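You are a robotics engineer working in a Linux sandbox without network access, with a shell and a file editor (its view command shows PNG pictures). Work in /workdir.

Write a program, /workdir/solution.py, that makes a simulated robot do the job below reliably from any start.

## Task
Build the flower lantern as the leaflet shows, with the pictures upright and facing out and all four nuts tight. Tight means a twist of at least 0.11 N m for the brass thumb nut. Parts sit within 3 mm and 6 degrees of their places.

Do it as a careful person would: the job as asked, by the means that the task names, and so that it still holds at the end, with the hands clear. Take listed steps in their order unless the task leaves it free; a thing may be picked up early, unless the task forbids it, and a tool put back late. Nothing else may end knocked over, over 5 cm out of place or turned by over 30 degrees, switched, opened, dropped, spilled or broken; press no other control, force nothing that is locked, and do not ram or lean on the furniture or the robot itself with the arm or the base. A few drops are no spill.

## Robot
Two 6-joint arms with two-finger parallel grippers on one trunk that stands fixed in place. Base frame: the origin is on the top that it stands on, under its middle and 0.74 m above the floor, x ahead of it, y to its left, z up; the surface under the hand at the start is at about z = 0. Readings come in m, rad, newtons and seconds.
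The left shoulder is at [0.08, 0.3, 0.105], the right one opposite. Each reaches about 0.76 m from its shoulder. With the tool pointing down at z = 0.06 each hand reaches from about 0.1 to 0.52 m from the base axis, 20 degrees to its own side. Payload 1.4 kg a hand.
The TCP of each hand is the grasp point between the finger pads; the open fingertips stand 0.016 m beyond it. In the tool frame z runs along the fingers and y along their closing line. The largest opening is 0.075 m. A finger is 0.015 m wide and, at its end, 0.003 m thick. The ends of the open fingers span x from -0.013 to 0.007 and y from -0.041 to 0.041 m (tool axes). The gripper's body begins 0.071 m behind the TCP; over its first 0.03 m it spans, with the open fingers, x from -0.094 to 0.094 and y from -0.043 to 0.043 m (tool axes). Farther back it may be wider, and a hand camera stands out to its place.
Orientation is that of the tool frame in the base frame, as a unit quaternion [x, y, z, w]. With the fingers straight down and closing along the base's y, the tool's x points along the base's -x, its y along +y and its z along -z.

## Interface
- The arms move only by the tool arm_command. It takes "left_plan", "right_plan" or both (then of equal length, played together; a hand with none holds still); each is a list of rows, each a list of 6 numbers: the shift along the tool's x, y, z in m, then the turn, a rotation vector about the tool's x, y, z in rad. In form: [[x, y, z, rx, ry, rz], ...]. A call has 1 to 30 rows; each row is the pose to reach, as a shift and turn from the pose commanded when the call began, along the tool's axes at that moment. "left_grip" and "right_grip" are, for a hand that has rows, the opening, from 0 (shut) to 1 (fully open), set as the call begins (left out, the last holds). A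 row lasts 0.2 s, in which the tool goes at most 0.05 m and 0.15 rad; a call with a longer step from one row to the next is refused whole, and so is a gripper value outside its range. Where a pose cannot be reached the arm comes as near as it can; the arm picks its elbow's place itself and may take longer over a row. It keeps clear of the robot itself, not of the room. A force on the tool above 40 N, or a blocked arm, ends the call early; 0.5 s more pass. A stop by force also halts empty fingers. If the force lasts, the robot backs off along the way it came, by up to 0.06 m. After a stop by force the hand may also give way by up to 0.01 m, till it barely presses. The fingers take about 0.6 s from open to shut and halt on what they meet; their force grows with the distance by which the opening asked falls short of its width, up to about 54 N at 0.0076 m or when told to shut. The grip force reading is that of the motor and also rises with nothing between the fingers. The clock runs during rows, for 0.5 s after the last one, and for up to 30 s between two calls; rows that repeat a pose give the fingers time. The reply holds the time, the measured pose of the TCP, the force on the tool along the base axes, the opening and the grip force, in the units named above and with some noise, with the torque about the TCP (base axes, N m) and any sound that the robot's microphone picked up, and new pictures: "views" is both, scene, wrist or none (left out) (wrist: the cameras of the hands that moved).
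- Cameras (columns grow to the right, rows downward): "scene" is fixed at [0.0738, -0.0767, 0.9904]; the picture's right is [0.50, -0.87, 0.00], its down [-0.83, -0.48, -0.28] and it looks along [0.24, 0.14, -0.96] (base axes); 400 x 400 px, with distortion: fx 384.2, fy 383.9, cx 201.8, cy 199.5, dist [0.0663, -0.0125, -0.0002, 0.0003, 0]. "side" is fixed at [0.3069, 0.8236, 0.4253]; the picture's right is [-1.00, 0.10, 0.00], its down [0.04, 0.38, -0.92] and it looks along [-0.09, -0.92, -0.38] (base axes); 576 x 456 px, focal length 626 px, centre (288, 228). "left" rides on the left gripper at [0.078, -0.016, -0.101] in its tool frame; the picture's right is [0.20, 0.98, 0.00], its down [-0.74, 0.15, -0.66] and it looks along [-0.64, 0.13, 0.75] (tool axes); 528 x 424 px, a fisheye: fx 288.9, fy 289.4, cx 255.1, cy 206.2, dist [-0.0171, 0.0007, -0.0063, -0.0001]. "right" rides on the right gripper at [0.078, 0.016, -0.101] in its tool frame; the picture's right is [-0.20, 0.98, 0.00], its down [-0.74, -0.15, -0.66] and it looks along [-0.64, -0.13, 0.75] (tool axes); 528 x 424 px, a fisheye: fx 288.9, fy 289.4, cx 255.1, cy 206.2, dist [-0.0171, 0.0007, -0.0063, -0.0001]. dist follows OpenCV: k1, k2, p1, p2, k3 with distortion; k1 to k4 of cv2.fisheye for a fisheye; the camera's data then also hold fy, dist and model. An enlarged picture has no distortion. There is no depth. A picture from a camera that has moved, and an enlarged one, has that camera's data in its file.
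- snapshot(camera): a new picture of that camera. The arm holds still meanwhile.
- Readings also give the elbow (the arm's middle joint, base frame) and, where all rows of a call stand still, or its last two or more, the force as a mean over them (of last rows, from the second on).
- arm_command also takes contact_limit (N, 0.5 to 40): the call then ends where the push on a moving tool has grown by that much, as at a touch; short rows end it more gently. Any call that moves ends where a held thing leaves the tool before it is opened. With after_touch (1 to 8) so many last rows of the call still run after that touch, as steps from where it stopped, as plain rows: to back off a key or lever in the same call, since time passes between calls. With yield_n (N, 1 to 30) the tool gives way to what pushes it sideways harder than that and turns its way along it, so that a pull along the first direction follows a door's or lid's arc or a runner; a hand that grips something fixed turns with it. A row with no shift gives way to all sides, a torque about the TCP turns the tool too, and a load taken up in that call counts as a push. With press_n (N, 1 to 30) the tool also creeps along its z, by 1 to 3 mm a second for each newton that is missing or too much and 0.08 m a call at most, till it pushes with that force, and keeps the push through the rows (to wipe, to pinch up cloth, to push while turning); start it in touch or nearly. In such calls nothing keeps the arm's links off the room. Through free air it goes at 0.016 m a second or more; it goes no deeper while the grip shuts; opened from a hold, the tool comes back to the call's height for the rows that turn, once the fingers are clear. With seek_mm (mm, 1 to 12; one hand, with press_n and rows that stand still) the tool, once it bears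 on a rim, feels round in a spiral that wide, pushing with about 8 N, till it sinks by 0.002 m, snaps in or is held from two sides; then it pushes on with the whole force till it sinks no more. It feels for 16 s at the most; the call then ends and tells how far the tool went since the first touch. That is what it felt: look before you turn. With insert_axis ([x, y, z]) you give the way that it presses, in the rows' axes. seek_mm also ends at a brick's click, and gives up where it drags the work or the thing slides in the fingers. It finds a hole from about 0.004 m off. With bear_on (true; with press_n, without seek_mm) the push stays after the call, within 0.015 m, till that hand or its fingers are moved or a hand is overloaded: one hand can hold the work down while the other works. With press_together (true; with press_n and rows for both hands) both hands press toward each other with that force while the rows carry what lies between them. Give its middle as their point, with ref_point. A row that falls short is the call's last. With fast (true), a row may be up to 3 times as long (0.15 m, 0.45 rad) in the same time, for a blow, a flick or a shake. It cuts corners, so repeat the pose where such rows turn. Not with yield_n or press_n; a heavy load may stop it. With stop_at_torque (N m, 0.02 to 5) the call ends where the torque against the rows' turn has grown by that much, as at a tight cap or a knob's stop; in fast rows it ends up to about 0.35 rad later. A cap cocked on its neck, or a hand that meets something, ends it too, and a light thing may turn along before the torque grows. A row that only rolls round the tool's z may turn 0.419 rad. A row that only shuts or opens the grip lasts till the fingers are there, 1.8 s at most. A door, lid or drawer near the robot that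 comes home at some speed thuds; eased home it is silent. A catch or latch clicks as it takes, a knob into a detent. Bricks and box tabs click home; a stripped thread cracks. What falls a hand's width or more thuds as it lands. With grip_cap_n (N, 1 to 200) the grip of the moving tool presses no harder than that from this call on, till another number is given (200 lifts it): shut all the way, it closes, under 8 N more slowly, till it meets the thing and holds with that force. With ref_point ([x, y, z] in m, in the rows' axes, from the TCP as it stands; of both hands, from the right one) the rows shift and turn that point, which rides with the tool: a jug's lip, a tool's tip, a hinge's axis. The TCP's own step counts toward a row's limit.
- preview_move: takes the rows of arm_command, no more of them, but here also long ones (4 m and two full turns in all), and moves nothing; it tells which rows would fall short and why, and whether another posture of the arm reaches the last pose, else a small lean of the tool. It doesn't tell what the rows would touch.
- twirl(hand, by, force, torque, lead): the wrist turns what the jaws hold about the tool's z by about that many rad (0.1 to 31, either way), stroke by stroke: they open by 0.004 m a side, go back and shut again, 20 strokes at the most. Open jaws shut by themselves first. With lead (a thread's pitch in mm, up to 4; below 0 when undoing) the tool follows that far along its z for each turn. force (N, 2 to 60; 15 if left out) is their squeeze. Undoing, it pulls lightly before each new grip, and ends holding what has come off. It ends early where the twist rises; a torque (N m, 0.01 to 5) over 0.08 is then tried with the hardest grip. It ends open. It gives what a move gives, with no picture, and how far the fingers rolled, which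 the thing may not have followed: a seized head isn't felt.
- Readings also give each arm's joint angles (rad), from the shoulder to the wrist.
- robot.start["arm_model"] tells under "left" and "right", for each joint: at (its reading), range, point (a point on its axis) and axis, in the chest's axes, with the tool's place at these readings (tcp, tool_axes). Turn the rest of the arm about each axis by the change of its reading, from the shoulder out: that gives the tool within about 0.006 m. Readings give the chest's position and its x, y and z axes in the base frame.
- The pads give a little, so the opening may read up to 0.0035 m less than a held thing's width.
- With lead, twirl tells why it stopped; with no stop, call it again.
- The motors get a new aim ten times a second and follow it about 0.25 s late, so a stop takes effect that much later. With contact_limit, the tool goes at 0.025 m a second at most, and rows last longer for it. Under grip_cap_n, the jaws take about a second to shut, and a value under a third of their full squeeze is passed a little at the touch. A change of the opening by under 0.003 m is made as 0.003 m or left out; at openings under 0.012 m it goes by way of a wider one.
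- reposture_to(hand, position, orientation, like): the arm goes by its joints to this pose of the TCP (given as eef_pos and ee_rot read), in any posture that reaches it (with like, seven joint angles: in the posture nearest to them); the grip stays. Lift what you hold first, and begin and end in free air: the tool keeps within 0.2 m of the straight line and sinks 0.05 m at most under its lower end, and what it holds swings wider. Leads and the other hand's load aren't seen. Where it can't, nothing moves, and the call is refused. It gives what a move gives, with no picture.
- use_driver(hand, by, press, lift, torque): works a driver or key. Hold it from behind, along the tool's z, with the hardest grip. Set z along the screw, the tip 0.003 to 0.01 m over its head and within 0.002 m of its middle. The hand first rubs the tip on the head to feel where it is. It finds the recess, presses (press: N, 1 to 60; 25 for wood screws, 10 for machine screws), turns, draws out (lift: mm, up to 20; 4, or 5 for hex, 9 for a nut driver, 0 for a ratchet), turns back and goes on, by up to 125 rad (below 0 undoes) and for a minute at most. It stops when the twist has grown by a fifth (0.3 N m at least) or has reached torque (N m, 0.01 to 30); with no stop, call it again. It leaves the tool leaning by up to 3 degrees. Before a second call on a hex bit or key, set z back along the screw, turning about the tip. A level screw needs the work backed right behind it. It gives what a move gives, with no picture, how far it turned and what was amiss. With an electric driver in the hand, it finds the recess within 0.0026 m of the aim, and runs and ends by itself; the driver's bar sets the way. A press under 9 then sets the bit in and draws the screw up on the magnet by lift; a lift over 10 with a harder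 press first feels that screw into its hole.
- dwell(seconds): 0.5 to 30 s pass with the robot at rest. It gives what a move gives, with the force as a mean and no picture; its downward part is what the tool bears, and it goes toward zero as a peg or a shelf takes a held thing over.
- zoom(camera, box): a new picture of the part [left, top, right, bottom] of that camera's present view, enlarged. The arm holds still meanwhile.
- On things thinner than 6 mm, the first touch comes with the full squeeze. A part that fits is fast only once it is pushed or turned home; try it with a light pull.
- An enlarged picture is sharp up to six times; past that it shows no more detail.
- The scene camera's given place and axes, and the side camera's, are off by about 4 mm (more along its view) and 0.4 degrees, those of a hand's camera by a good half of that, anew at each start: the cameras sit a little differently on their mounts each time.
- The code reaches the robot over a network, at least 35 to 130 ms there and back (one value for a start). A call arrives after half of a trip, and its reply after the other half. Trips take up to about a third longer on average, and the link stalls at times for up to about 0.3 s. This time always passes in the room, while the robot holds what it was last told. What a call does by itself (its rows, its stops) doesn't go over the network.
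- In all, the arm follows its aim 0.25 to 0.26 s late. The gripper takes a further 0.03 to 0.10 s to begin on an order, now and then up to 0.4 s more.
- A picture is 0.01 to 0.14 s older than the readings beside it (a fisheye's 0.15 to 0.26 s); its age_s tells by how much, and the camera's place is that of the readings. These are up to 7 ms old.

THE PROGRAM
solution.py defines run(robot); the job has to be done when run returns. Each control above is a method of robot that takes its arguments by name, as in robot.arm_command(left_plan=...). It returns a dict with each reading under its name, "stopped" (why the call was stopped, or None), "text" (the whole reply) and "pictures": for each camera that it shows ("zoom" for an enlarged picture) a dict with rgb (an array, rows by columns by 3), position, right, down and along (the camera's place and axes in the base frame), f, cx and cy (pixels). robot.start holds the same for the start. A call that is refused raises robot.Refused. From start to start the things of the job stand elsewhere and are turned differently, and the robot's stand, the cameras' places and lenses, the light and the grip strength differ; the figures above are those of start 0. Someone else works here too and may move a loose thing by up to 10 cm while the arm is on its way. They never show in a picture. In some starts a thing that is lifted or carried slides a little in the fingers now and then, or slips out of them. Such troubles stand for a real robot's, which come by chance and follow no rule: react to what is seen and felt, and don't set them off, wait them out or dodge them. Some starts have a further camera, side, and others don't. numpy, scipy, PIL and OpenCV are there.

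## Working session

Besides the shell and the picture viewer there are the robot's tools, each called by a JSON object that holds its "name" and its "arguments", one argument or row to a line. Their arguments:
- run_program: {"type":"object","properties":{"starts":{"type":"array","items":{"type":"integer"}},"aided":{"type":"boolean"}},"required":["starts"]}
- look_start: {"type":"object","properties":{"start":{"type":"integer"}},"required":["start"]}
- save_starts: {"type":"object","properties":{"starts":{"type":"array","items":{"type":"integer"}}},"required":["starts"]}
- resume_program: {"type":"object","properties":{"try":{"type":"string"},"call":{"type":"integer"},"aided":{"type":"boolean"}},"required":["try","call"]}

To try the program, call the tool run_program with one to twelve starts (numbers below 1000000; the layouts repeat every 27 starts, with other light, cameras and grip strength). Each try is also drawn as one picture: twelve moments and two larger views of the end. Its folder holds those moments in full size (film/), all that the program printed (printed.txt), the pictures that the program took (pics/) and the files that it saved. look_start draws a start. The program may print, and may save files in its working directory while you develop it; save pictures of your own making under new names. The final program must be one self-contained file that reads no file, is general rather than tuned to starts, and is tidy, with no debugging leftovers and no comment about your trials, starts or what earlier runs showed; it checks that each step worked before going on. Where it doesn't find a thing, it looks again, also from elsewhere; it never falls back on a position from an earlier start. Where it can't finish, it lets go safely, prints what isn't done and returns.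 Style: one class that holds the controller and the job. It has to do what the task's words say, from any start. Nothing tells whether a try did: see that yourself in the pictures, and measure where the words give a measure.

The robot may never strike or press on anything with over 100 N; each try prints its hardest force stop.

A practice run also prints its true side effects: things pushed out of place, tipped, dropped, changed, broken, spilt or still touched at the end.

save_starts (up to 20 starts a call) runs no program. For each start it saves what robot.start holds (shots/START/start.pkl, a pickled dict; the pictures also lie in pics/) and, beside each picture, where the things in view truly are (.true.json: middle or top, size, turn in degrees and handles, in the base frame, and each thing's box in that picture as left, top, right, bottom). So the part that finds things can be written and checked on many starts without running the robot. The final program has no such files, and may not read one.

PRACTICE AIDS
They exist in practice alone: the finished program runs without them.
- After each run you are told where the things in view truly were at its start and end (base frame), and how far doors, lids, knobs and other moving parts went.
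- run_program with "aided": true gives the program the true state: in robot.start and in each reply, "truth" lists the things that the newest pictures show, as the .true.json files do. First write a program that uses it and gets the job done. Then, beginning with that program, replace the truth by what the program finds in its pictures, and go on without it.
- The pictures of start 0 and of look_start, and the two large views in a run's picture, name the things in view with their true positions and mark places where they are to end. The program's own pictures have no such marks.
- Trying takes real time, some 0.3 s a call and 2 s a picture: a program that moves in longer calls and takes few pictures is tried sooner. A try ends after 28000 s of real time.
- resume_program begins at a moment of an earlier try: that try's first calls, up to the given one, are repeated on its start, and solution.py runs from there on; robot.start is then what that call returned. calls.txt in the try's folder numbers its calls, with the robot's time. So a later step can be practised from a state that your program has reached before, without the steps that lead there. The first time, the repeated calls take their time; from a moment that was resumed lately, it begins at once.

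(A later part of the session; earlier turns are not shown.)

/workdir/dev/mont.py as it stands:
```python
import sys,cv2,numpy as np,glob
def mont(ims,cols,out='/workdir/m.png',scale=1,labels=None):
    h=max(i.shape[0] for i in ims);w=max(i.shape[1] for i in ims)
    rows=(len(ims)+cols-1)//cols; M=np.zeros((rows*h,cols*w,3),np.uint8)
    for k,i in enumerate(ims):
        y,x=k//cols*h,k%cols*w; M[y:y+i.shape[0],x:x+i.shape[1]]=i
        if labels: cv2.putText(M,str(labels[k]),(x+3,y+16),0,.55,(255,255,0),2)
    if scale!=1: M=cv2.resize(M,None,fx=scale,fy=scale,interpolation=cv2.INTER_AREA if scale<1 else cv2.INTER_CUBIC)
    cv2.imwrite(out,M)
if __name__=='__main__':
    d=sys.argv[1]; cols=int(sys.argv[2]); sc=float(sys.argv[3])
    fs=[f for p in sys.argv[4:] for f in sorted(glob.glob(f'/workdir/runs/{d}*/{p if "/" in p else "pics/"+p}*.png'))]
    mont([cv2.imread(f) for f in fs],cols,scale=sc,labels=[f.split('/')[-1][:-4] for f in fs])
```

View /workdir/m.png

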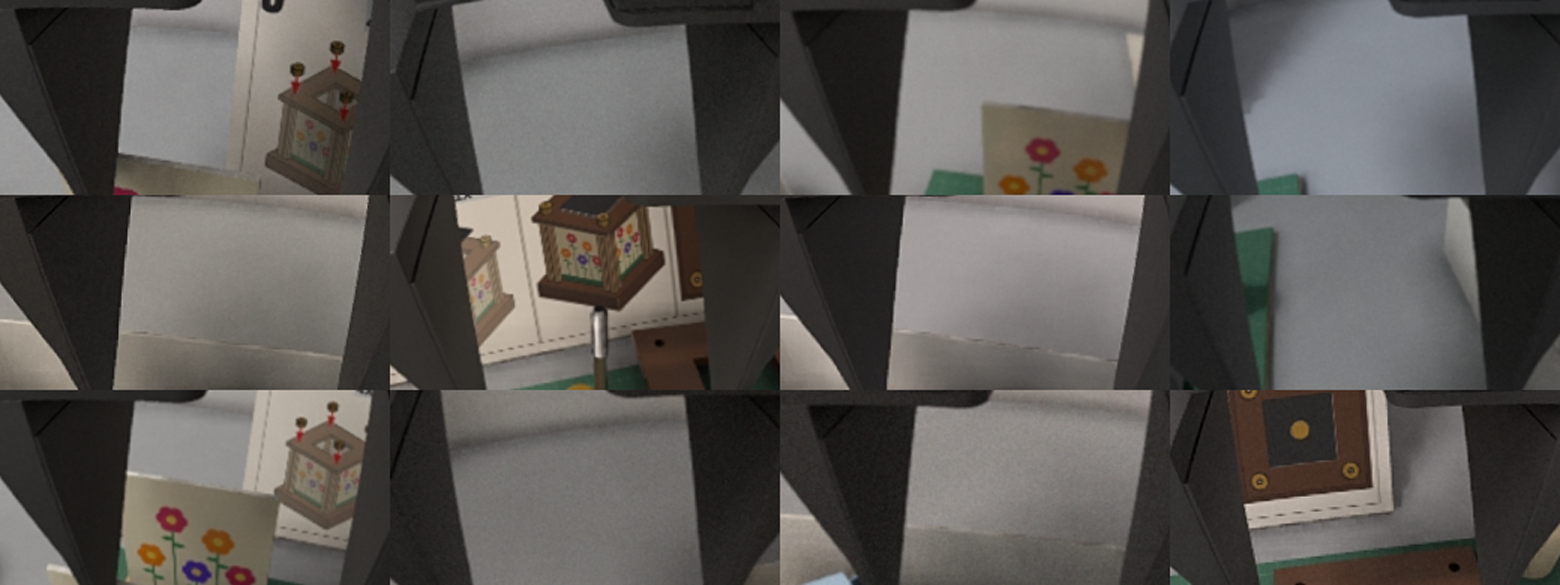

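```bash
cd /workdir/dev && cat t30.py; cat off.py; ls /workdir/shots | head -80 | tr '\n' ' '
```

```text
from off import *
ims=[]
for s in (108,110,116,118,128,130):
    for cam in ('left','right'):
        fs=sorted(glob.glob(f'/workdir/runs/027_start{s}/pics/*_{cam}.png')); im=cv2.imread(fs[0])
        ims.append(im[200:330,140:400][::-1,::-1])
mont(ims,4,scale=1.5)
"offline helpers"
import sys,pickle,glob,numpy as np,cv2,types,time
from mont import mont
np.set_printoptions(precision=2,suppress=True,linewidth=200)
def build(*files):
    m=types.ModuleType('sol'); exec(compile(''.join(open('/workdir/dev/'+f).read() for f in files),'sol','exec'),m.__dict__); return m
def logpics(run):
    for e in pickle.load(open(glob.glob(f'/workdir/runs/{run}/log.pkl')[0],'rb')):
        if 'pic' in e: yield e,dict(e['pic'],rgb=cv2.imdecode(e['pic']['rgb'],1))
def draw(B,view,items,up=1):
    im=np.clip(view.rgb*1.3,0,255).astype(np.uint8)[...,::-1].copy()
    if up!=1: im=cv2.resize(im,None,fx=up,fy=up,interpolation=cv2.INTER_CUBIC)
    for edges,at,bl in items:
        l=B.outline(view,edges,at,bl)
        if not l.shows.any(): continue
        o,c=B.match(view,l,2.)
        for p,n,ok in zip((l.pixels[l.shows]+.5)*up-.5,l.normals[l.shows],(c>.4)&(abs(o)<1.3)):
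            t=n[::-1]*[1,-1]*1.5
            cv2.line(im,tuple(((p-t)*16).astype(int)),tuple(((p+t)*16).astype(int)),(255,255,0) if ok else (0,0,255),1,cv2.LINE_AA,4)
    return im[::-1,::-1].copy() if view.camera in ('left','right') else im
import json,os
PARTS=sorted(f for f in os.listdir('/workdir/dev') if f[0]=='p' and f[1].isdigit() and f[2]=='_')
S=build(*PARTS,'truth.py'); globals().update({k:v for k,v in vars(S).items() if k[0]!='_'})
def truth_of(s): return [t for f in glob.glob(f'/workdir/shots/{s}/pics/*.true.json') for t in json.load(open(f))['things']]
def fake(s):
    d=pickle.load(open(f'/workdir/shots/{s}/start.pkl','rb')); B=S.LanternBuilder(types.SimpleNamespace(start=d))
    B.things=things_from_truth(B,truth_of(s)); B.mat=mat_from(B.things); B.base=next(t for t in B.things if t.kind=='base'); return B
LAYOUTS=[s for s in range(27) if s!=15]
def state(path):
    B=S.LanternBuilder.__new__(S.LanternBuilder); vars(B).update(pickle.load(open('/workdir/runs/'+path+'.pkl','rb')))
    for t in B.things: t.shape=S.SHAPES.get(t.kind,t.shape)
    return B
def picview(run,n,camera='left'):
    calls=[int(l.split()[0]) for l in open(f'/workdir/runs/{run}/calls.txt') if l.split()[-1]=='zoom']
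    fs=sorted(glob.glob(f'/workdir/runs/{run}/pics/*_zoom.png'),key=lambda f:int(f.split('/')[-1].split('_')[0])); f=fs[calls.index(n)+len(fs)-len(calls)]
    j=json.load(open(f[:-4]+'.json')); j['rgb']=cv2.imread(f)[...,::-1]
    return S.LanternBuilder.make_view(camera,j)
```

View /workdir/start0/pics/000_left.png

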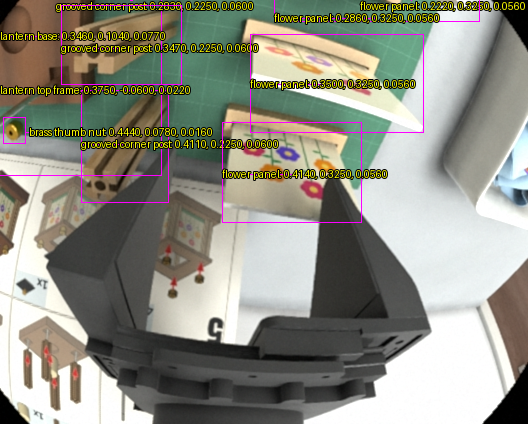

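```bash
cd /workdir/runs; for s in 108 116 118 130; do echo == $s; grep -E "calibrated|TOOK|== INSTALL|== STEER" 027_start$s/log.txt | sed -e 's/foot.*mount/mount/' | cut -c1-150 | awk '/== /{arm=$7} /TOOK/{print arm, $0} /calibrated/{print}' | cut -c1-140; done
```

```text
== 108
[31 41s 57r] calibrated left mount [-0.72 -0.22  1.66]mm [ 0.19  0.04  0.01]deg sd [ 0.66  0.63  0.56] lash [-0.03 -0.03  0.05 -0.02 -0.06 -
left [40 64s 104r] TOOK candle opening 0.0369 [-0.25 -0.32 -0.1 ]mm [ 0.03 -0.13  0.04]deg
left [62 88s 151r] TOOK post opening 0.0177 [-0.78  0.18 -0.27]mm [-0.27  0.07  0.2 ]deg
left [98 123s 232r] TOOK post opening 0.0177 [ 0.49 -0.44 -0.72]mm [ 0.22  0.06  0.19]deg
left [132 157s 308r] TOOK post opening 0.0177 [ 0.68 -0.57 -0.45]mm [ 0.37  0.25 -0.05]deg
left [160 188s 380r] TOOK post opening 0.0177 [-0.02 -0.18 -0.37]mm [-0.04  0.43  0.04]deg
left [195 225s 460r] TOOK panel opening 0.0022 [-0.01 -0.15 -0.31]mm [-0.03  0.1   0.04]deg
left [226 262s 549r] TOOK panel opening 0.0022 [-0.65 -0.21  0.35]mm [-0.04  0.15  0.17]deg
left [259 297s 632r] TOOK panel opening 0.0022 [ 0.84 -0.21  0.73]mm [ 0.02  0.24 -0.16]deg
left [294 337s 713r] TOOK panel opening 0.0022 [-0.35 -0.13  0.78]mm [-0.04  0.12 -0.03]deg
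left [309 357s 763r] TOOK panel opening 0.0022 [ 0.2   0.32 -0.16]mm [-0.29 -0.08 -0.12]deg
left [344 395s 844r] TOOK frame opening 0.031 [-0.18 -0.1   1.09]mm [-0.15  0.14  0.14]deg
left [372 425s 895r] TOOK nut opening 0.0161 [-0.    0.01  1.38]mm [-0.06 -0.02  0.01]deg
left [457 576s 1285r] TOOK nut opening 0.0164 [ 0.26 -0.17 -1.38]mm [ 0.04  0.1  -0.  ]deg
left [528 696s 1528r] TOOK nut opening 0.0161 [-0.71 -0.24  0.19]mm [-0.01 -0.    0.01]deg
left [624 836s 1807r] TOOK nut opening 0.0161 [ 0.1  -0.25  0.6 ]mm [ 0.01  0.06  0.  ]deg
left [709 963s 2056r] TOOK roof opening 0.0164 [ 0.46 -0.18  0.58]mm [-0.36  0.06 -0.15]deg
== 116
[28 37s 48r] calibrated right mount [ 1.85  0.95 -0.83]mm [ 0.25 -0.2  -0.08]deg sd [ 0.73  0.99  0.77] lash [-0.1  -0.1  -0.05  0.02 -0.09 
right [38 64s 103r] TOOK candle opening 0.0368 [ 1.16  0.63  0.43]mm [-0.07  0.12  0.01]deg
right [62 89s 154r] TOOK post opening 0.0178 [-0.75  0.37 -0.26]mm [ 0.05 -0.25  0.1 ]deg
right [91 120s 224r] TOOK post opening 0.0178 [ 0.02  0.32  0.56]mm [ 0.07  0.09 -0.12]deg
right [124 154s 299r] TOOK post opening 0.0178 [ 0.65  0.28 -0.02]mm [-0.    0.19  0.03]deg
right [157 186s 365r] TOOK post opening 0.0178 [ 0.44  0.29  0.51]mm [-0.09  0.04 -0.24]deg
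right [186 217s 430r] TOOK panel opening 0.0022 [-0.72  0.32 -0.97]mm [ 0.12 -0.33  0.57]deg
right [216 251s 509r] TOOK panel opening 0.0022 [ 0.51  0.34  1.95]mm [ 0.08  0.22  0.14]deg
right [230 274s 561r] TOOK panel opening 0.0022 [-1.36  0.24  1.  ]mm [ 0.06 -0.63  0.41]deg
right [259 310s 645r] TOOK panel opening 0.0022 [ 1.3   0.69  0.85]mm [-0.21  0.38  0.26]deg
right [288 340s 720r] TOOK panel opening 0.0022 [-0.65  0.18 -1.29]mm [-0.02 -0.12 -0.09]deg
right [307 366s 776r] TOOK panel opening 0.0022 [ 1.58  0.64  1.58]mm [-0.08  0.15  0.58]deg
right [335 397s 848r] TOOK frame opening 0.0311 [-0.52  0.32 -0.16]mm [-0.03 -0.09  0.01]deg
right [358 423s 895r] TOOK nut opening 0.0161 [-1.06  0.19 -0.76]mm [ 0.06 -0.06 -0.02]deg
right [487 727s 1568r] TOOK nut opening 0.016 [ 1.48  0.01 -0.  ]mm [ 0.15  0.15 -0.03]deg
right [595 956s 2037r] TOOK nut opening 0.0166 [ 0.24  0.13  1.12]mm [ 0.04  0.01 -0.01]deg
right [759 1254s 2639r] TOOK nut opening 0.017 [-0.4   0.11  0.09]mm [ 0.04 -0.2  -0.01]deg
right [849 1388s 2885r] TOOK roof opening 0.0166 [ 0.56  0.51  0.86]mm [ 0.11  0.42 -0.28]deg
== 118
[28 36s 48r] calibrated right mount [-0.34 -0.99  0.42]mm [ 0.25 -0.19 -0.23]deg sd [ 0.72  0.97  0.71] lash [-0.1  -0.01  0.   -0.   -0.02 
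right [39 66s 106r] TOOK candle opening 0.0371 [-0.6   0.23 -1.44]mm [-0.17  0.04  0.07]deg
right [78 103s 179r] TOOK post opening 0.0177 [-0.74  0.6   0.3 ]mm [-0.28 -0.15  0.02]deg
right [105 130s 239r] TOOK post opening 0.0177 [-0.56  0.29 -1.21]mm [-0.07 -0.17 -0.16]deg
right [143 167s 320r] TOOK post opening 0.0177 [-0.23  0.2   0.26]mm [ 0.07 -0.   -0.09]deg
right [171 194s 385r] TOOK post opening 0.0177 [ 1.52  0.68  0.72]mm [-0.33  0.14 -0.23]deg
right [216 249s 484r] TOOK panel opening 0.002 [-0.58  0.26 -0.08]mm [-0.1  -0.18  0.24]deg
right [248 283s 565r] TOOK panel opening 0.002 [ 0.51  0.2   0.87]mm [ 0.05  0.39 -0.08]deg
right [263 307s 618r] TOOK panel opening 0.002 [-0.41 -0.09 -0.1 ]mm [ 0.08 -0.11  0.44]deg
right [296 345s 698r] TOOK panel opening 0.002 [ 0.58  0.12  0.44]mm [-0.05  0.09  0.19]deg
right [324 375s 773r] TOOK panel opening 0.002 [ 0.24 -0.03 -0.08]mm [-0.05 -0.04 -0.1 ]deg
right [339 398s 827r] TOOK panel opening 0.002 [-1.84 -0.02 -0.87]mm [-0.03 -0.5   0.3 ]deg
right [370 430s 907r] TOOK frame opening 0.0309 [-0.03  0.07  0.02]mm [ 0.08 -0.01 -0.02]deg
right [396 460s 953r] TOOK nut opening 0.0167 [ 0.2   0.05 -0.15]mm [-0.07  0.02  0.02]deg
right [415 481s 1001r] TOOK nut opening 0.016 [-0.19 -0.02  0.01]mm [ 0.08  0.03 -0.02]deg
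right [495 649s 1408r] TOOK nut opening 0.016 [-0.1  -0.07 -0.71]mm [ 0.12 -0.02 -0.02]deg
right [587 810s 1708r] TOOK nut opening 0.016 [ 0.08  0.16  0.01]mm [-0.    0.01  0.01]deg
right [605 841s 1753r] TOOK nut opening 0.0167 [-0.35  0.03 -1.32]mm [ 0.01 -0.2   0.  ]deg
right [685 968s 1999r] TOOK nut opening 0.016 [-0.18 -0.14 -0.68]mm [ 0.06 -0.27 -0.01]deg
right [763 1100s 2257r] TOOK roof opening 0.0167 [ 0.17 -0.26  0.33]mm [ 0.01  0.01 -0.03]deg
== 130
[31 37s 51r] calibrated left mount [ 0.62 -1.03 -2.41]mm [ 0.09 -0.05  0.  ]deg sd [ 0.72  1.01  0.8 ] lash [-0.07 -0.02 -0.01 -0.06 -0.01 -
[53 81s 130r] calibrated right mount [-2.54 -1.87 -2.32]mm [-0.04 -0.13 -0.03]deg sd [ 0.65  0.82  0.54] lash [ 0.02  0.01  0.01  0.04  0.05
right [63 96s 152r] TOOK candle opening 0.0372 [-0.3   0.03 -0.94]mm [-0.32  0.01  0.19]deg
right [89 124s 199r] TOOK post opening 0.0177 [ 0.77  0.37  0.04]mm [-0.25 -0.13 -0.16]deg
right [122 158s 274r] TOOK post opening 0.0177 [ 1.02  0.55  0.21]mm [-0.35  0.2  -0.2 ]deg
right [153 190s 353r] TOOK post opening 0.0177 [ 1.21 -0.52 -0.81]mm [ 0.45  0.07 -0.27]deg
right [197 231s 440r] TOOK post opening 0.0177 [-1.06 -0.56 -0.39]mm [ 0.39  0.   -0.39]deg
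right [231 266s 523r] TOOK panel opening 0.0021 [ 0.12  0.07 -0.72]mm [-0.07  0.03  0.16]deg
left [369 451s 795r] TOOK panel opening 0.0021 [-0.38 -0.31 -0.64]mm [-0.16 -0.08 -0.04]deg
right [408 496s 888r] TOOK panel opening 0.0021 [ 0.16  0.    0.74]mm [-0.04  0.42 -0.14]deg
right [423 517s 940r] TOOK panel opening 0.0021 [-0.92 -0.17 -0.01]mm [ 0.09 -0.48  0.15]deg
right [459 554s 1015r] TOOK panel opening 0.0021 [-2.43  0.04 -1.15]mm [ 0.04 -0.25 -0.11]deg
right [496 592s 1103r] TOOK frame opening 0.0312 [-0.13  0.01  0.97]mm [ 0.13  0.77  0.09]deg
right [522 622s 1151r] TOOK nut opening 0.0169 [ 0.1  -0.01 -0.32]mm [ 0.17 -0.24 -0.03]deg
right [633 800s 1552r] TOOK nut opening 0.0161 [ 0.01 -0.1   0.88]mm [ 0.01  0.09 -0.  ]deg
right [655 836s 1600r] TOOK nut opening 0.0159 [-0.77 -0.76  0.53]mm [ 0.02 -0.01 -0.03]deg
right [680 873s 1646r] TOOK nut opening 0.0169 [-0.18 -0.13 -0.52]mm [ 0.07 -0.46 -0.01]deg
right [904 1295s 2468r] TOOK nut opening 0.0164 [ 0.96 -0.21 -0.02]mm [ 0.02  0.14 -0.  ]deg
right [983 1425s 2730r] TOOK nut opening 0.0166 [ 0.26 -0.32  0.11]mm [ 0.26 -0.35 -0.09]deg
right [1263 1817s 3377r] TOOK roof opening 0.0169 [-1.18  0.   -5.45]mm [-0.    0.24 -0.  ]deg
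```

```bash
cd /workdir/runs; awk '$0 ~ /^\[(5[0-9][0-9]|6[0-9][0-9]|7[0-9][0-9]|8[0-9][0-9]|9[0-9][0-9]|1[0-2][0-9][0-9]) /' 027_start130/log.txt | grep -vE "grid|STATE|HELD|lag|REL |GRIPPED|fit (base|post|panel)" | sed -n '1,260p' | cut -c1-170
```

```text
[500 599s 1115r]    fit frame held [-0.02 -0.    0.03]mm [-0.07  0.04 -0.01]deg share 0.9 306
[500 599s 1115r]    fit frame held [-0.03 -0.01  0.04]mm [-0.08  0.05 -0.01]deg share 0.89 306
[509 606s 1129r]    fit frame held [ 0.01  0.01  0.03]mm [-0.08  0.03 -0.  ]deg share 0.86 262
[509 606s 1129r]    fit frame held [ 0.01  0.01  0.04]mm [-0.09  0.03 -0.01]deg share 0.85 262
[513 610s 1136r]    fit frame placed [ 0.05  0.42  0.09]mm [-0.02 -0.01  0.01]deg share 0.85 338
[513 610s 1136r]    fit frame placed [ 0.05  0.35  0.13]mm [-0.06 -0.01 -0.01]deg share 0.85 338
[513 610s 1136r]    SEATED frame [ 0.07 -0.35  0.13]mm [ 0.05  0.03 -0.01]deg
[513 610s 1138r] == INSTALL nut right at [ 269.94 -229.71    9.02] lean 10 cost 2.4
[516 616s 1143r]    fit nut loose [-0.14 -0.33  0.09]mm [-0.   -0.01  0.  ]deg share 0.85 168
[516 616s 1143r]    fit nut loose [ 2.16 -1.26  0.  ]mm [ 0.  0. -0.]deg share 0.44 194
[516 616s 1143r]    fit nut loose [-0.13 -0.3  -0.01]mm [-0.    0.    0.02]deg share 0.39 186
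[516 616s 1143r]    fit nut loose [ 0.43 -1.28 -0.  ]mm [-0.    0.    9.16]deg share 0.33 132
[516 616s 1143r]    fit nut loose [-2.85  1.62 -0.  ]mm [  0.    0.  -19.3]deg share 0.25 104
[516 616s 1143r]    fit nut loose [-0.49  0.92 -0.02]mm [-0.   -0.    6.17]deg share 0.38 168
[516 616s 1143r]    fit nut loose [-1.04 -1.17  0.  ]mm [-0.    0.   -8.61]deg share 0.45 174
[516 616s 1143r]    fit nut loose [-0.99 -0.71  0.01]mm [-0.    0.    2.94]deg share 0.3 178
[516 616s 1144r]    fit nut loose [ 1.75  0.26  0.01]mm [ -0.    -0.   -17.43]deg share 0.34 104
[516 616s 1144r]    fit nut loose [-0.95 -1.1  -0.04]mm [-0.   -0.    6.38]deg share 0.41 188
[516 616s 1144r] RELOCATED True nut[ 270 -230    9]t0 T[  2.8 -14.    0.1] tilt 0.0/0
[522 622s 1151r]    fit nut loose [-0.04  0.01  0.2 ]mm [-0.2  -0.07  0.  ]deg share 0.86 116
[522 622s 1151r] TOOK nut opening 0.0169 [ 0.1  -0.01 -0.32]mm [ 0.17 -0.24 -0.03]deg
[526 627s 1160r]    fit frame placed [ 0.25  0.09 -0.26]mm [ 0.    0.02  0.04]deg share 0.88 159
[526 627s 1160r]    fit nut held [ 0.02  0.02  0.03]mm [ 0.09 -0.11  0.  ]deg share 0.88 114
[526 627s 1160r]    fit nut held [ 0.22  0.18 -0.08]mm [ 0.45 -0.55  0.  ]deg share 0.85 114
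[533 632s 1178r]    fit frame placed [ 0.33  0.35 -0.11]mm [ 0.    0.01  0.15]deg share 0.92 141
[533 632s 1178r]    fit nut held [-0.06 -0.07  0.05]mm [ 0.14 -0.17 -0.  ]deg share 0.81 114
[533 632s 1178r]    fit nut held [-0.    0.    0.12]mm [ 0.64 -0.76 -0.  ]deg share 0.86 114
[536 634s 1183r]    fit frame placed [ 0.31  0.02 -0.07]mm [-0.    0.    0.07]deg share 0.86 123
[536 634s 1183r]    fit nut placed [-0.12 -0.23  0.31]mm [ 0.04 -0.52 -0.04]deg share 0.86 170
[536 634s 1183r]    nut True [ 0.04  0.26  5.31]mm 
[536 634s 1183r]    SEATED nut [ 0.04  0.26  5.31]mm [-0.22  0.48 -0.04]deg
[538 634s 1186r]    fit frame placed [ 0.32  0.08 -0.1 ]mm [ 0.    0.01  0.06]deg share 0.85 121
[538 634s 1186r]    fit nut placed [-0.03 -0.13  0.12]mm [ 0.01 -0.03 -0.  ]deg share 0.85 172
[538 634s 1186r]    nut True [-0.01  0.13  5.12]mm 
[547 657s 1236r]    fit frame placed [ 0.4   2.8   0.05]mm [-0.01  0.01 -1.38]deg share 0.85 100
[547 657s 1236r]    fit nut placed [ 0.23 -0.04  0.06]mm [ 0.03  0.04  0.  ]deg share 0.89 170
[547 657s 1236r]    nut True [-0.23 -0.04  3.92]mm 
[556 676s 1278r]    fit frame placed [ 0.75  2.73 -0.02]mm [-0.01  0.01 -1.45]deg share 0.89 100
[556 676s 1278r]    fit nut placed [ 0.28 -0.06 -0.09]mm [ 0.03  0.03 -0.  ]deg share 0.86 170
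[556 676s 1278r]    nut True [-0.28 -0.05  2.62]mm 
[565 694s 1331r]    fit frame placed [ 1.56  3.26 -0.  ]mm [-0.01  0.01 -1.7 ]deg share 0.83 99
[565 694s 1331r]    fit nut placed [ 0.24 -0.06  0.06]mm [ 0.04  0.02 -0.  ]deg share 0.86 170
[565 694s 1331r]    nut True [-0.25 -0.05  1.49]mm 
[574 711s 1388r]    fit frame placed [ 1.28  3.62  0.06]mm [-0.01 -0.01 -1.78]deg share 0.78 96
[574 711s 1389r]    fit nut placed [ 0.33 -0.13 -0.04]mm [ 0.04  0.03 -0.01]deg share 0.83 166
[574 711s 1389r]    nut True [-0.35 -0.04  0.37]mm 
[576 716s 1399r] STOPPED arm_command stopped in row 9 (right hand): the held thing left the tool; the commanded pose is now the measured one
[576 716s 1399r]    TEXT stopped in row 9 (right hand): the held thing left the tool; the commanded pose is now the measured one
[576 716s 1399r] TROUBLE a nut has left the fingers advance:1779 fasten:1760 screw:1560
[581 722s 1407r]    fit frame placed [ 2.3   2.19 -0.19]mm [-0.    0.01 -2.02]deg share 0.91 158
[581 722s 1407r]    fit nut placed [-0.03 -0.16 -0.1 ]mm [ 0.02 -0.01 -0.  ]deg share 0.83 168
[581 722s 1407r]    nut True [-0.06  0.15  0.27]mm 
[583 730s 1421r] STOPPED arm_command stopped in row 9 (right hand): the held thing left the tool; the commanded pose is now the measured one
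[583 730s 1421r]    TEXT stopped in row 9 (right hand): the held thing left the tool; the commanded pose is now the measured one
[583 730s 1421r] TROUBLE a nut has left the fingers advance:1779 fasten:1760 screw:1560
[588 736s 1427r]    fit frame placed [ 3.51  3.08 -0.19]mm [-0.01  0.   -2.65]deg share 0.86 176
[588 736s 1427r]    fit nut placed [-0.06 -0.11 -0.06]mm [ 0.02 -0.02 -0.  ]deg share 0.83 174
[588 736s 1427r]    nut True [-0.01  0.12  0.22]mm 
[590 744s 1441r] STOPPED arm_command stopped in row 8 (right hand): the held thing left the tool; the commanded pose is now the measured one
[590 744s 1441r]    TEXT stopped in row 8 (right hand): the held thing left the tool; the commanded pose is now the measured one
[590 744s 1441r] TROUBLE a nut has left the fingers advance:1779 fasten:1760 screw:1560
[595 750s 1447r]    fit frame placed [ 1.27 -0.35 -0.17]mm [ 0.    0.01  0.2 ]deg share 0.92 145
[595 750s 1447r]    fit nut placed [-0.02 -0.13  0.04]mm [ 0.02 -0.01 -0.  ]deg share 0.83 168
[595 750s 1447r]    nut True [-0.06  0.12  0.26]mm 
[616 780s 1529r]    TWIST 0.236 [  0.     0.24   9.63  12.91  15.23  15.74  17.14  21.66  22.28  23.61]
[617 781s 1532r] == SET_ASIDE nut right at [ 299.57 -485.18    9.1 ] lean 100 cost 2.3
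[620 788s 1539r]    fit nut loose [ 0.37  0.54  0.02]mm [-0.  0.  0.]deg share 0.42 164
[620 788s 1539r]    fit nut loose [ 0.03 -1.99  0.04]mm [-0.01  0.    0.  ]deg share 0.43 192
[620 788s 1539r]    fit nut loose [ 0.59  0.32 -0.01]mm [ 0.    0.    0.03]deg share 0.42 178
[620 788s 1539r]    fit nut loose [ 1.46  0.72 -0.  ]mm [ 0.   -0.    3.45]deg share 0.37 178
[620 788s 1539r]    fit nut loose [-0.88  0.4   0.02]mm [ 0.    0.   -8.55]deg share 0.51 174
[620 788s 1539r]    fit nut loose [-0.44  0.4  -0.  ]mm [ 0.    0.   -7.51]deg share 0.34 180
[620 788s 1539r]    fit nut loose [ 1.08 -0.81  0.02]mm [-0.    0.   -9.94]deg share 0.47 100
[620 788s 1539r]    fit nut loose [-0.08  1.63 -0.  ]mm [-0.    0.   10.94]deg share 0.37 186
[620 788s 1540r]    fit nut loose [ 1.71  0.4   0.03]mm [-0.01  0.   -8.89]deg share 0.73 188
[620 788s 1540r]    fit nut loose [ 3.5   2.01  0.  ]mm [ -0.    -0.   -19.72]deg share 0.35 186
[620 788s 1540r] RELOCATED True nut[ 300 -485    9]t90 T[  2.8 -13.6   1.1] tilt 90.0/90
[633 800s 1552r]    fit nut loose [-0.01  0.55 -0.4 ]mm [-0.    0.01 -0.  ]deg share 0.62 130
[633 800s 1552r] TOOK nut opening 0.0161 [ 0.01 -0.1   0.88]mm [ 0.01  0.09 -0.  ]deg
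[638 810s 1568r]    fit nut held [-0.02  0.05  0.07]mm [ 0.01  0.    0.  ]deg share 0.61 130
[638 810s 1568r]    fit nut held [-0.29  1.04 -0.95]mm [ 1.9   0.52 -0.  ]deg share 0.62 130
[641 814s 1578r] == SET_ASIDE nut left at [ 259.97 -124.3    18.1 ] lean -43 cost 1.5
[645 827s 1589r]    fit nut loose [ 0.22  0.61 -0.03]mm [ 0. -0.  0.]deg share 0.34 186
[645 827s 1589r]    fit nut loose [ 2.3  -3.82  0.02]mm [-0. -0.  0.]deg share 0.3 184
[645 827s 1589r]    fit nut loose [-0.96  1.76 -0.  ]mm [-0.    0.    9.76]deg share 0.4 170
[645 827s 1589r]    fit nut loose [ 0.08  2.16 -0.01]mm [-0.    0.    3.16]deg share 0.29 182
[645 827s 1589r]    fit nut loose [ 0.82  3.14  0.  ]mm [-0.   -0.   15.15]deg share 0.86 140
[645 827s 1589r]    fit nut loose [-2.03  1.89 -0.03]mm [  0.    -0.   -16.77]deg share 0.65 140
[645 827s 1589r]    fit nut loose [-2.67  5.53  0.04]mm [-0.    0.   19.57]deg share 0.27 104
[645 827s 1589r]    fit nut loose [ 1.03  0.76  0.01]mm [ -0.    -0.   -20.97]deg share 0.32 104
[645 827s 1589r]    fit nut loose [-2.91  0.06  0.07]mm [-0.   0.  14.5]deg share 0.41 186
[645 827s 1589r]    fit nut loose [ 2.23 -0.17  0.05]mm [-0.    0.   -9.38]deg share 0.22 190
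[645 827s 1589r] RELOCATED True nut[ 259 -121   18]t90 T[  1.8 -11.7   1.1] tilt 90.0/90
[655 836s 1600r]    fit nut loose [-0.72 -0.28 -0.16]mm [-0.02  0.04  0.01]deg share 0.97 68
[655 836s 1600r] TOOK nut opening 0.0159 [-0.77 -0.76  0.53]mm [ 0.02 -0.01 -0.03]deg
[659 843s 1610r]    fit nut held [-0.01 -0.02 -0.01]mm [-0.    0.01 -0.  ]deg share 1.0 68
[659 843s 1610r]    fit nut held [-0.15 -0.05  0.07]mm [-0.17  0.61 -0.  ]deg share 1.0 68
[663 849s 1618r] == INSTALL nut right at [277.07 -95.96   9.  ] lean 10 cost 2.2
[668 862s 1631r]    fit nut loose [-1.67 -2.1   0.05]mm [ 0.01 -0.01  0.  ]deg share 0.93 166
[668 862s 1631r]    fit nut loose [ 0.11 -0.41  0.03]mm [ 0.  0.  0.]deg share 0.43 192
[668 862s 1631r]    fit nut loose [-1.63 -1.02 -0.01]mm [-0.    0.   -8.32]deg share 0.37 186
[668 862s 1631r]    fit nut loose [-1.45 -2.98 -0.01]mm [-0.    0.    4.53]deg share 0.38 192
[668 862s 1631r]    fit nut loose [-0.75 -2.08  0.01]mm [-0.   -0.    8.05]deg share 0.35 184
[668 862s 1631r]    fit nut loose [-2.52 -1.89  0.  ]mm [ 0.    0.   -0.07]deg share 0.36 104
[668 862s 1631r]    fit nut loose [-3.1  -0.25 -0.  ]mm [-0.    0.   14.32]deg share 0.36 174
[668 862s 1631r]    fit nut loose [-2.11 -3.27 -0.02]mm [-0.   -0.   -3.54]deg share 0.43 168
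[668 862s 1631r]    fit nut loose [-1.05 -3.05 -0.  ]mm [-0.    0.   -5.32]deg share 0.31 178
[668 862s 1631r]    fit nut loose [-0.68 -1.69  0.01]mm [-0.   -0.   -8.74]deg share 0.33 104
[668 862s 1631r] RELOCATED True nut[275 -98   9]t0 T[  2.4 -14.1   0. ] tilt 0.0/0
[680 873s 1646r]    fit nut loose [-0.01 -0.19  0.18]mm [ 0.06 -0.16 -0.  ]deg share 0.85 114
[680 873s 1646r] TOOK nut opening 0.0169 [-0.18 -0.13 -0.52]mm [ 0.07 -0.46 -0.01]deg
[684 878s 1654r]    fit frame placed [ 0.74 -1.09 -0.1 ]mm [ 0.01  0.01  0.55]deg share 0.8 137
[684 878s 1654r]    fit nut held [-0.02 -0.02  0.03]mm [ 0.14 -0.09 -0.  ]deg share 0.83 110
[684 878s 1654r]    fit nut held [ 0.11  0.16 -0.03]mm [ 0.73 -0.47 -0.01]deg share 0.86 114
[687 880s 1658r]    fit frame placed [-0.26 -0.16 -0.14]mm [ 0.01  0.02  0.55]deg share 0.77 137
[687 880s 1659r]    fit nut held [-0.02 -0.01  0.07]mm [ 0.16 -0.1  -0.  ]deg share 0.84 114
[687 880s 1659r]    fit nut held [ 0.07  0.12  0.06]mm [ 0.68 -0.44 -0.  ]deg share 0.85 114
[693 885s 1670r]    fit frame placed [-0.63 -0.76 -0.08]mm [ 0.01  0.    0.27]deg share 0.85 128
[693 885s 1670r]    fit nut held [-0.06 -0.09 -0.01]mm [ 0.17 -0.12 -0.  ]deg share 0.83 114
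[693 885s 1670r]    fit nut held [ 0.03  0.06  0.03]mm [ 1.08 -0.71 -0.  ]deg share 0.85 110
[696 887s 1675r]    fit frame placed [-0.34 -0.27 -0.09]mm [ 0.02  0.01  0.42]deg share 0.84 120
[696 887s 1675r]    fit nut placed [-0.3  -0.29  0.34]mm [ 0.39 -0.65 -0.06]deg share 0.85 172
[696 887s 1675r]    nut True [ 0.1   0.41  5.34]mm 
[696 887s 1675r]    SEATED nut [ 0.1   0.41  5.34]mm [-0.68  0.33 -0.06]deg
[698 887s 1677r]    fit frame placed [-0.32 -0.5  -0.04]mm [ 0.01 -0.    0.35]deg share 0.87 119
[698 887s 1677r]    fit nut placed [-0.18 -0.12 -0.01]mm [ 0.03 -0.04 -0.  ]deg share 0.87 172
[698 887s 1677r]    nut True [ 0.09  0.2   4.99]mm 
[707 912s 1720r]    fit frame placed [-0.79 -0.03  0.  ]mm [ 0.01 -0.    0.24]deg share 0.95 86
[707 912s 1720r]    fit nut placed [ 0.49  0.63  0.6 ]mm [-0.03  0.03 -0.  ]deg share 0.86 158
[707 912s 1720r]    nut True [-0.06 -0.8   4.  ]mm 
[716 934s 1764r]    fit frame placed [-1.16 -0.57  0.04]mm [ 0.01 -0.01  0.55]deg share 0.94 87
[716 934s 1764r]    fit nut placed [ 0.32  0.13 -0.09]mm [ 0.01  0.03 -0.01]deg share 0.87 160
[716 934s 1764r]    nut True [-0.2  -0.28  2.33]mm 
[725 954s 1807r]    fit frame placed [-0.85 -0.65  0.04]mm [ 0.01  0.    0.66]deg share 0.89 83
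[725 954s 1807r]    fit nut placed [ 0.55  0.55  0.3 ]mm [-0.02  0.04 -0.  ]deg share 0.81 158
[725 954s 1807r]    nut True [-0.17 -0.76  1.04]mm 
[734 975s 1848r]    fit frame placed [-1.15 -0.42  0.01]mm [ 0.01 -0.    0.39]deg share 0.92 88
[734 975s 1848r]    fit nut placed [ 0.52  0.54  0.85]mm [-0.02  0.04 -0.  ]deg share 0.81 160
[734 975s 1848r]    nut True [-0.16 -0.73  0.85]mm 
[741 990s 1877r]    fit frame placed [-0.34 -0.02 -0.04]mm [ 0.    0.   -0.05]deg share 0.94 86
[741 990s 1877r]    fit nut placed [ 0.26  0.14  0.33]mm [ 0.01  0.03 -0.  ]deg share 0.82 164
[741 990s 1877r]    nut True [-0.15 -0.25  0.33]mm 
[751 1004s 1913r]    TWIST 0.156 [  0.     1.78   7.86  15.6   12.17]
[753 1004s 1915r]    fit frame placed [-0.75 -0.21 -0.04]mm [ 0.    0.    0.42]deg share 0.89 108
[753 1004s 1916r]    fit nut placed [ 0.84  0.53  0.59]mm [-0.02  0.06 -0.01]deg share 0.87 158
[753 1004s 1916r]    nut True [-0.44 -0.9   0.59]mm 
[760 1020s 1947r]    fit frame placed [ 0.41 -0.16  0.05]mm [ 0.01 -0.01 -0.16]deg share 0.9 79
[760 1020s 1947r]    fit nut placed [ 0.22  0.08  0.53]mm [ 0.01  0.02 -0.01]deg share 0.81 164
[760 1020s 1947r]    nut True [-0.15 -0.19  0.53]mm 
[767 1035s 1976r]    fit frame placed [-0.28 -0.27 -0.  ]mm [ 0.    0.    0.21]deg share 0.94 84
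[767 1035s 1976r]    fit nut placed [ 0.34  0.17  0.6 ]mm [ 0.01  0.03 -0.01]deg share 0.84 158
[767 1035s 1976r]    nut True [-0.2  -0.33  0.6 ]mm 
[774 1049s 2005r]    fit frame placed [-0.4   0.28  0.01]mm [ 0.01  0.   -0.12]deg share 0.92 87
[774 1049s 2005r]    fit nut placed [ 0.38  0.25  0.61]mm [ 0.    0.03 -0.  ]deg share 0.81 162
[774 1049s 2005r]    nut True [-0.18 -0.41  0.61]mm 
[776 1054s 2016r] STOPPED arm_command stopped in row 12 (right hand): the held thing left the tool; the commanded pose is now the measured one
[776 1054s 2016r]    TEXT stopped in row 12 (right hand): the held thing left the tool; the commanded pose is now the measured one
[776 1054s 2016r] TROUBLE a nut has left the fingers advance:1779 fasten:1760 screw:1560
[781 1061s 2025r]    fit frame placed [-0.09 -0.03 -0.09]mm [ 0.01  0.01  0.1 ]deg share 0.8 174
[781 1061s 2025r]    fit nut placed [-0.16 -0.08 -0.09]mm [ 0.   -0.02 -0.  ]deg share 0.87 158
[781 1061s 2025r]    nut True [ 0.09  0.16  0.53]mm 
[788 1080s 2060r]    fit frame placed [-0.87 -0.8   0.01]mm [ 0.01 -0.    0.73]deg share 0.95 85
[788 1080s 2060r]    fit nut placed [ 0.36  0.59  1.27]mm [-0.04  0.02  0.  ]deg share 0.84 158
[788 1080s 2060r]    nut True [ 0.01 -0.69  1.27]mm 
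[797 1102s 2103r]    fit frame placed [-1.62  1.57  0.18]mm [ 0.02 -0.03 -1.19]deg share 0.86 98
[797 1102s 2103r]    fit nut placed [ 0.59  0.55  0.62]mm [-0.02  0.05 -0.  ]deg share 0.62 164
[797 1102s 2103r]    nut True [-0.19 -0.78  0.62]mm 
[804 1117s 2133r]    fit frame placed [-0.22 -0.43  0.04]mm [ 0.01 -0.01  0.39]deg share 0.91 88
[804 1117s 2133r]    fit nut placed [ 0.45  0.53  0.7 ]mm [-0.02  0.04  0.  ]deg share 0.8 158
[804 1117s 2133r]    nut True [-0.09 -0.69  0.7 ]mm 
[811 1131s 2164r]    fit frame placed [-0.95 -0.32  0.12]mm [ 0.01 -0.    0.2 ]deg share 0.95 84
[811 1131s 2164r]    fit nut placed [ 0.47  0.64  0.7 ]mm [-0.03  0.04  0.  ]deg share 0.78 158
[811 1131s 2164r]    nut True [-0.05 -0.79  0.7 ]mm 
[818 1146s 2191r]    fit frame placed [-0.75 -0.52  0.07]mm [ 0.01 -0.    0.56]deg share 0.95 85
[818 1146s 2191r]    fit nut placed [ 0.26  0.18  0.63]mm [-0.    0.03 -0.  ]deg share 0.84 158
[818 1146s 2191r]    nut True [-0.12 -0.3   0.63]mm 
[825 1161s 2219r]    fit frame placed [-0.54 -0.38  0.05]mm [ 0.01 -0.    0.19]deg share 0.96 84
[825 1161s 2219r]    fit nut placed [ 0.39  0.4   0.57]mm [-0.02  0.03  0.  ]deg share 0.82 158
[825 1161s 2219r]    nut True [-0.11 -0.55  0.57]mm 
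[832 1175s 2249r]    fit frame placed [-1.4  -0.66  0.01]mm [ 0.01 -0.    0.5 ]deg share 0.94 88
[832 1175s 2249r]    fit nut placed [ 0.45  0.47  0.49]mm [-0.02  0.04  0.  ]deg share 0.82 158
[832 1175s 2249r]    nut True [-0.13 -0.64  0.49]mm 
[839 1190s 2277r]    fit frame placed [ 0.14 -0.21 -0.03]mm [ 0.    0.    0.01]deg share 0.94 86
[839 1190s 2277r]    fit nut placed [ 0.22  0.17  0.44]mm [-0.    0.03  0.  ]deg share 0.8 160
[839 1190s 2277r]    nut True [-0.09 -0.26  0.44]mm 
[846 1205s 2306r]    fit frame placed [-0.49 -0.41 -0.  ]mm [ 0.01 -0.    0.43]deg share 0.94 85
[846 1205s 2306r]    fit nut placed [ 0.44  0.6   0.74]mm [-0.04  0.03  0.  ]deg share 0.82 158
[846 1205s 2306r]    nut True [-0.06 -0.74  0.74]mm 
[853 1219s 2334r]    fit frame placed [-0.83 -0.05 -0.02]mm [ 0.    0.    0.13]deg share 0.92 89
[853 1219s 2334r]    fit nut placed [ 0.39  0.49  0.42]mm [-0.02  0.03  0.  ]deg share 0.84 158
[853 1219s 2334r]    nut True [-0.07 -0.63  0.42]mm 
[857 1231s 2358r] STOPPED arm_command stopped in row 10 (right hand): the held thing left the tool; the commanded pose is now the measured one
[857 1231s 2358r]    TEXT stopped in row 10 (right hand): the held thing left the tool; the commanded pose is now the measured one
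[857 1231s 2358r] TROUBLE a nut has left the fingers advance:1779 fasten:1760 screw:1560
[862 1236s 2365r]    fit frame placed [ 0.3   0.38 -0.05]mm [ 0.01  0.01 -0.24]deg share 0.77 170
[862 1236s 2365r]    fit nut placed [-0.09 -0.16 -0.22]mm [ 0.   -0.02 -0.  ]deg share 0.82 160
[862 1236s 2365r]    nut True [-0.01  0.19  0.2 ]mm 
[864 1246s 2378r] STOPPED arm_command stopped in row 8 (right hand): the held thing left the tool; the commanded pose is now the measured one
[864 1246s 2378r]    TEXT stopped in row 8 (right hand): the held thing left the tool; the commanded pose is now the measured one
[864 1246s 2378r] TROUBLE a nut has left the fingers advance:1779 fasten:1760 screw:1560
[869 1251s 2385r]    fit frame placed [ 0.3   3.32 -0.08]mm [ 0.01  0.01 -1.85]deg share 0.8 172
[869 1251s 2385r]    fit nut placed [-0.08 -0.04  0.12]mm [ 0.01 -0.02  0.  ]deg share 0.84 152
[869 1251s 2385r]    nut True [ 0.04  0.08  0.32]mm 
[876 1268s 2408r]    not settled
[888 1278s 2447r]    TWIST 0.256 [  0.     1.04   2.21  10.99  15.12  17.51  19.78  21.85  23.44  25.58]
[889 1280s 2450r] == INSTALL nut right at [ 330.74 -312.11    8.99] lean 10 cost 2.5
[892 1285s 2455r]    fit nut loose [ 0.11 -0.97  0.06]mm [ 0.   -0.01  0.  ]deg share 0.87 170
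[892 1285s 2455r]    fit nut loose [ 2.52 -1.1   0.05]mm [ 0. -0.  0.]deg share 0.46 194
[892 1285s 2455r]    fit nut loose [-1.5 -0.8  0. ]mm [-0.   -0.   -0.51]deg share 0.39 192
[892 1285s 2455r]    fit nut loose [ 0.19 -0.98  0.01]mm [-0.   -0.    2.91]deg share 0.32 184
[892 1285s 2455r]    fit nut loose [ 0.85 -0.1   0.02]mm [ 0.   -0.    8.85]deg share 0.32 178
[892 1285s 2455r]    fit nut loose [ 0.03  0.57 -0.01]mm [ 0.    0.    7.14]deg share 0.34 178
[892 1285s 2455r]    fit nut loose [-1.06 -1.25 -0.02]mm [-0.  -0.  -2.8]deg share 0.42 170
[892 1285s 2455r]    fit nut loose [-0.31 -2.19  0.01]mm [-0.   0.  -3.7]deg share 0.33 180
[892 1285s 2455r]    fit nut loose [-0.21 -0.35  0.  ]mm [-0.   -0.    1.37]deg share 0.3 104
[892 1285s 2455r]    fit nut loose [-0.41 -1.53 -0.  ]mm [ 0.   0.   1.7]deg share 0.41 186
[892 1285s 2455r] RELOCATED True nut[ 331 -313    9]t0 T[  2.9 -14.1   0.1] tilt 0.0/0
[904 1295s 2468r]    fit nut loose [ 0.01 -0.21 -0.03]mm [-0.02 -0.12 -0.  ]deg share 0.88 104
[904 1295s 2468r] TOOK nut opening 0.0164 [ 0.96 -0.21 -0.02]mm [ 0.02  0.14 -0.  ]deg
[908 1300s 2476r]    fit frame placed [ 1.38 -2.15 -0.23]mm [-0.04  0.02  1.26]deg share 0.87 141
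[908 1300s 2476r]    fit nut held [ 0.01  0.01  0.02]mm [-0.01 -0.11  0.  ]deg share 0.87 104
[908 1300s 2476r]    fit nut held [ 0.15 -0.01 -0.02]mm [-0.04 -0.47  0.  ]deg share 0.88 104
[918 1307s 2491r]    fit frame placed [-0.14 -0.4  -0.2 ]mm [-0.02  0.01  0.36]deg share 0.91 139
[918 1307s 2491r]    fit nut held [ 0.   -0.    0.03]mm [-0.02 -0.23  0.  ]deg share 0.85 104
[918 1307s 2491r]    fit nut held [ 0.15 -0.01  0.03]mm [-0.06 -0.81  0.  ]deg share 0.87 104
[921 1309s 2496r]    fit frame placed [ 0.16  0.58 -0.15]mm [-0.01  0.    0.07]deg share 0.9 124
[921 1309s 2496r]    fit nut placed [ 0.19  0.96  0.05]mm [ 0.06 -0.46  0.15]deg share 0.89 170
[921 1309s 2496r]    nut True [ 0.38 -0.9   5.05]mm 
[921 1309s 2496r]    SEATED nut [ 0.38 -0.9   5.05]mm [-0.31  0.34  0.15]deg
[923 1309s 2498r]    fit frame placed [ 0.39  0.57 -0.15]mm [-0.01  0.    0.03]deg share 0.92 124
[923 1309s 2498r]    fit nut placed [ 0.13  0.9  -0.07]mm [-0.06 -0.01  0.  ]deg share 0.87 172
[923 1309s 2498r]    nut True [ 0.4  -0.82  4.93]mm 
[933 1338s 2547r]    fit frame placed [ 1.34 -2.19 -0.04]mm [-0.   -0.01  0.07]deg share 0.86 115
[933 1338s 2547r]    fit nut placed [ 0.2   0.01  0.22]mm [ 0.02  0.01 -0.  ]deg share 0.87 164
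[933 1338s 2547r]    nut True [-0.16 -0.12  3.59]mm 
[942 1358s 2591r]    fit frame placed [ 2.6  -4.3  -0.11]mm [-0.01 -0.   -0.77]deg share 0.76 126
[942 1358s 2591r]    fit nut placed [ 0.36  0.08  0.06]mm [ 0.02  0.02 -0.01]deg share 0.86 164
[942 1358s 2591r]    nut True [-0.25 -0.27  2.08]mm 
[951 1380s 2636r]    fit frame placed [ 0.64 -2.19 -0.06]mm [-0.01 -0.02 -0.19]deg share 0.88 112
[951 1380s 2636r]    fit nut placed [ 0.27 -0.04  0.11]mm [ 0.03  0.01 -0.  ]deg share 0.9 164
[951 1380s 2636r]    nut True [-0.24 -0.12  0.62]mm 
[958 1394s 2668r]    fit frame placed [ 0.23 -2.14  0.04]mm [ 0.01 -0.02 -0.33]deg share 0.89 110
[958 1394s 2668r]    fit nut placed [ 0.11 -0.13  0.02]mm [ 0.02  0.01 -0.  ]deg share 0.82 164
[958 1394s 2668r]    nut True [-0.17  0.04  0.02]mm 
[971 1413s 2715r]    TWIST 0.234 [  0.     1.45  12.04  15.12  17.84  23.36  20.88]
[972 1414s 2716r] == INSTALL nut right at [ 365.02 -423.89    8.98] lean 20 cost 2.8
[975 1418s 2721r]    fit nut loose [-0.21 -0.1   0.11]mm [-0.01 -0.01 -0.  ]deg share 0.86 174
[975 1418s 2721r]    fit nut loose [ 2.93 -1.03  0.01]mm [ 0.  0.  0.]deg share 0.38 194
[975 1418s 2721r]    fit nut loose [-1.92  1.8   0.03]mm [-0.   -0.   -9.65]deg share 0.36 192
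[975 1418s 2721r]    fit nut loose [ 0.04 -0.36 -0.  ]mm [-0.    0.    7.17]deg share 0.44 166
[975 1418s 2721r]    fit nut loose [-3.27  2.86  0.02]mm [ -0.     0.   -21.19]deg share 0.29 104
[975 1418s 2721r]    fit nut loose [-0.4   1.69 -0.  ]mm [-0.   -0.   11.66]deg share 0.43 168
[975 1418s 2721r]    fit nut loose [-1.61 -0.2   0.02]mm [-0.   -0.   -6.26]deg share 0.39 168
[975 1418s 2721r]    fit nut loose [-5.45  0.51 -0.01]mm [  0.     0.    16.13]deg share 0.25 104
[975 1418s 2721r]    fit nut loose [ 1.03  0.61  0.01]mm [ -0.    -0.   -13.24]deg share 0.36 104
[975 1418s 2721r]    fit nut loose [-2.92 -1.14  0.01]mm [-0.   -0.   13.89]deg share 0.43 192
[975 1418s 2721r] RELOCATED True nut[ 365 -424    9]t0 T[  2.8 -14.    0.1] tilt 0.0/0
[983 1425s 2730r]    fit nut loose [-0.1  -0.3   0.02]mm [-0.31 -0.07 -0.  ]deg share 0.81 110
[983 1425s 2730r] TOOK nut opening 0.0166 [ 0.26 -0.32  0.11]mm [ 0.26 -0.35 -0.09]deg
[987 1430s 2737r]    fit frame placed [ 0.63 -0.85  0.11]mm [-0.03 -0.01 -0.47]deg share 0.92 99
```

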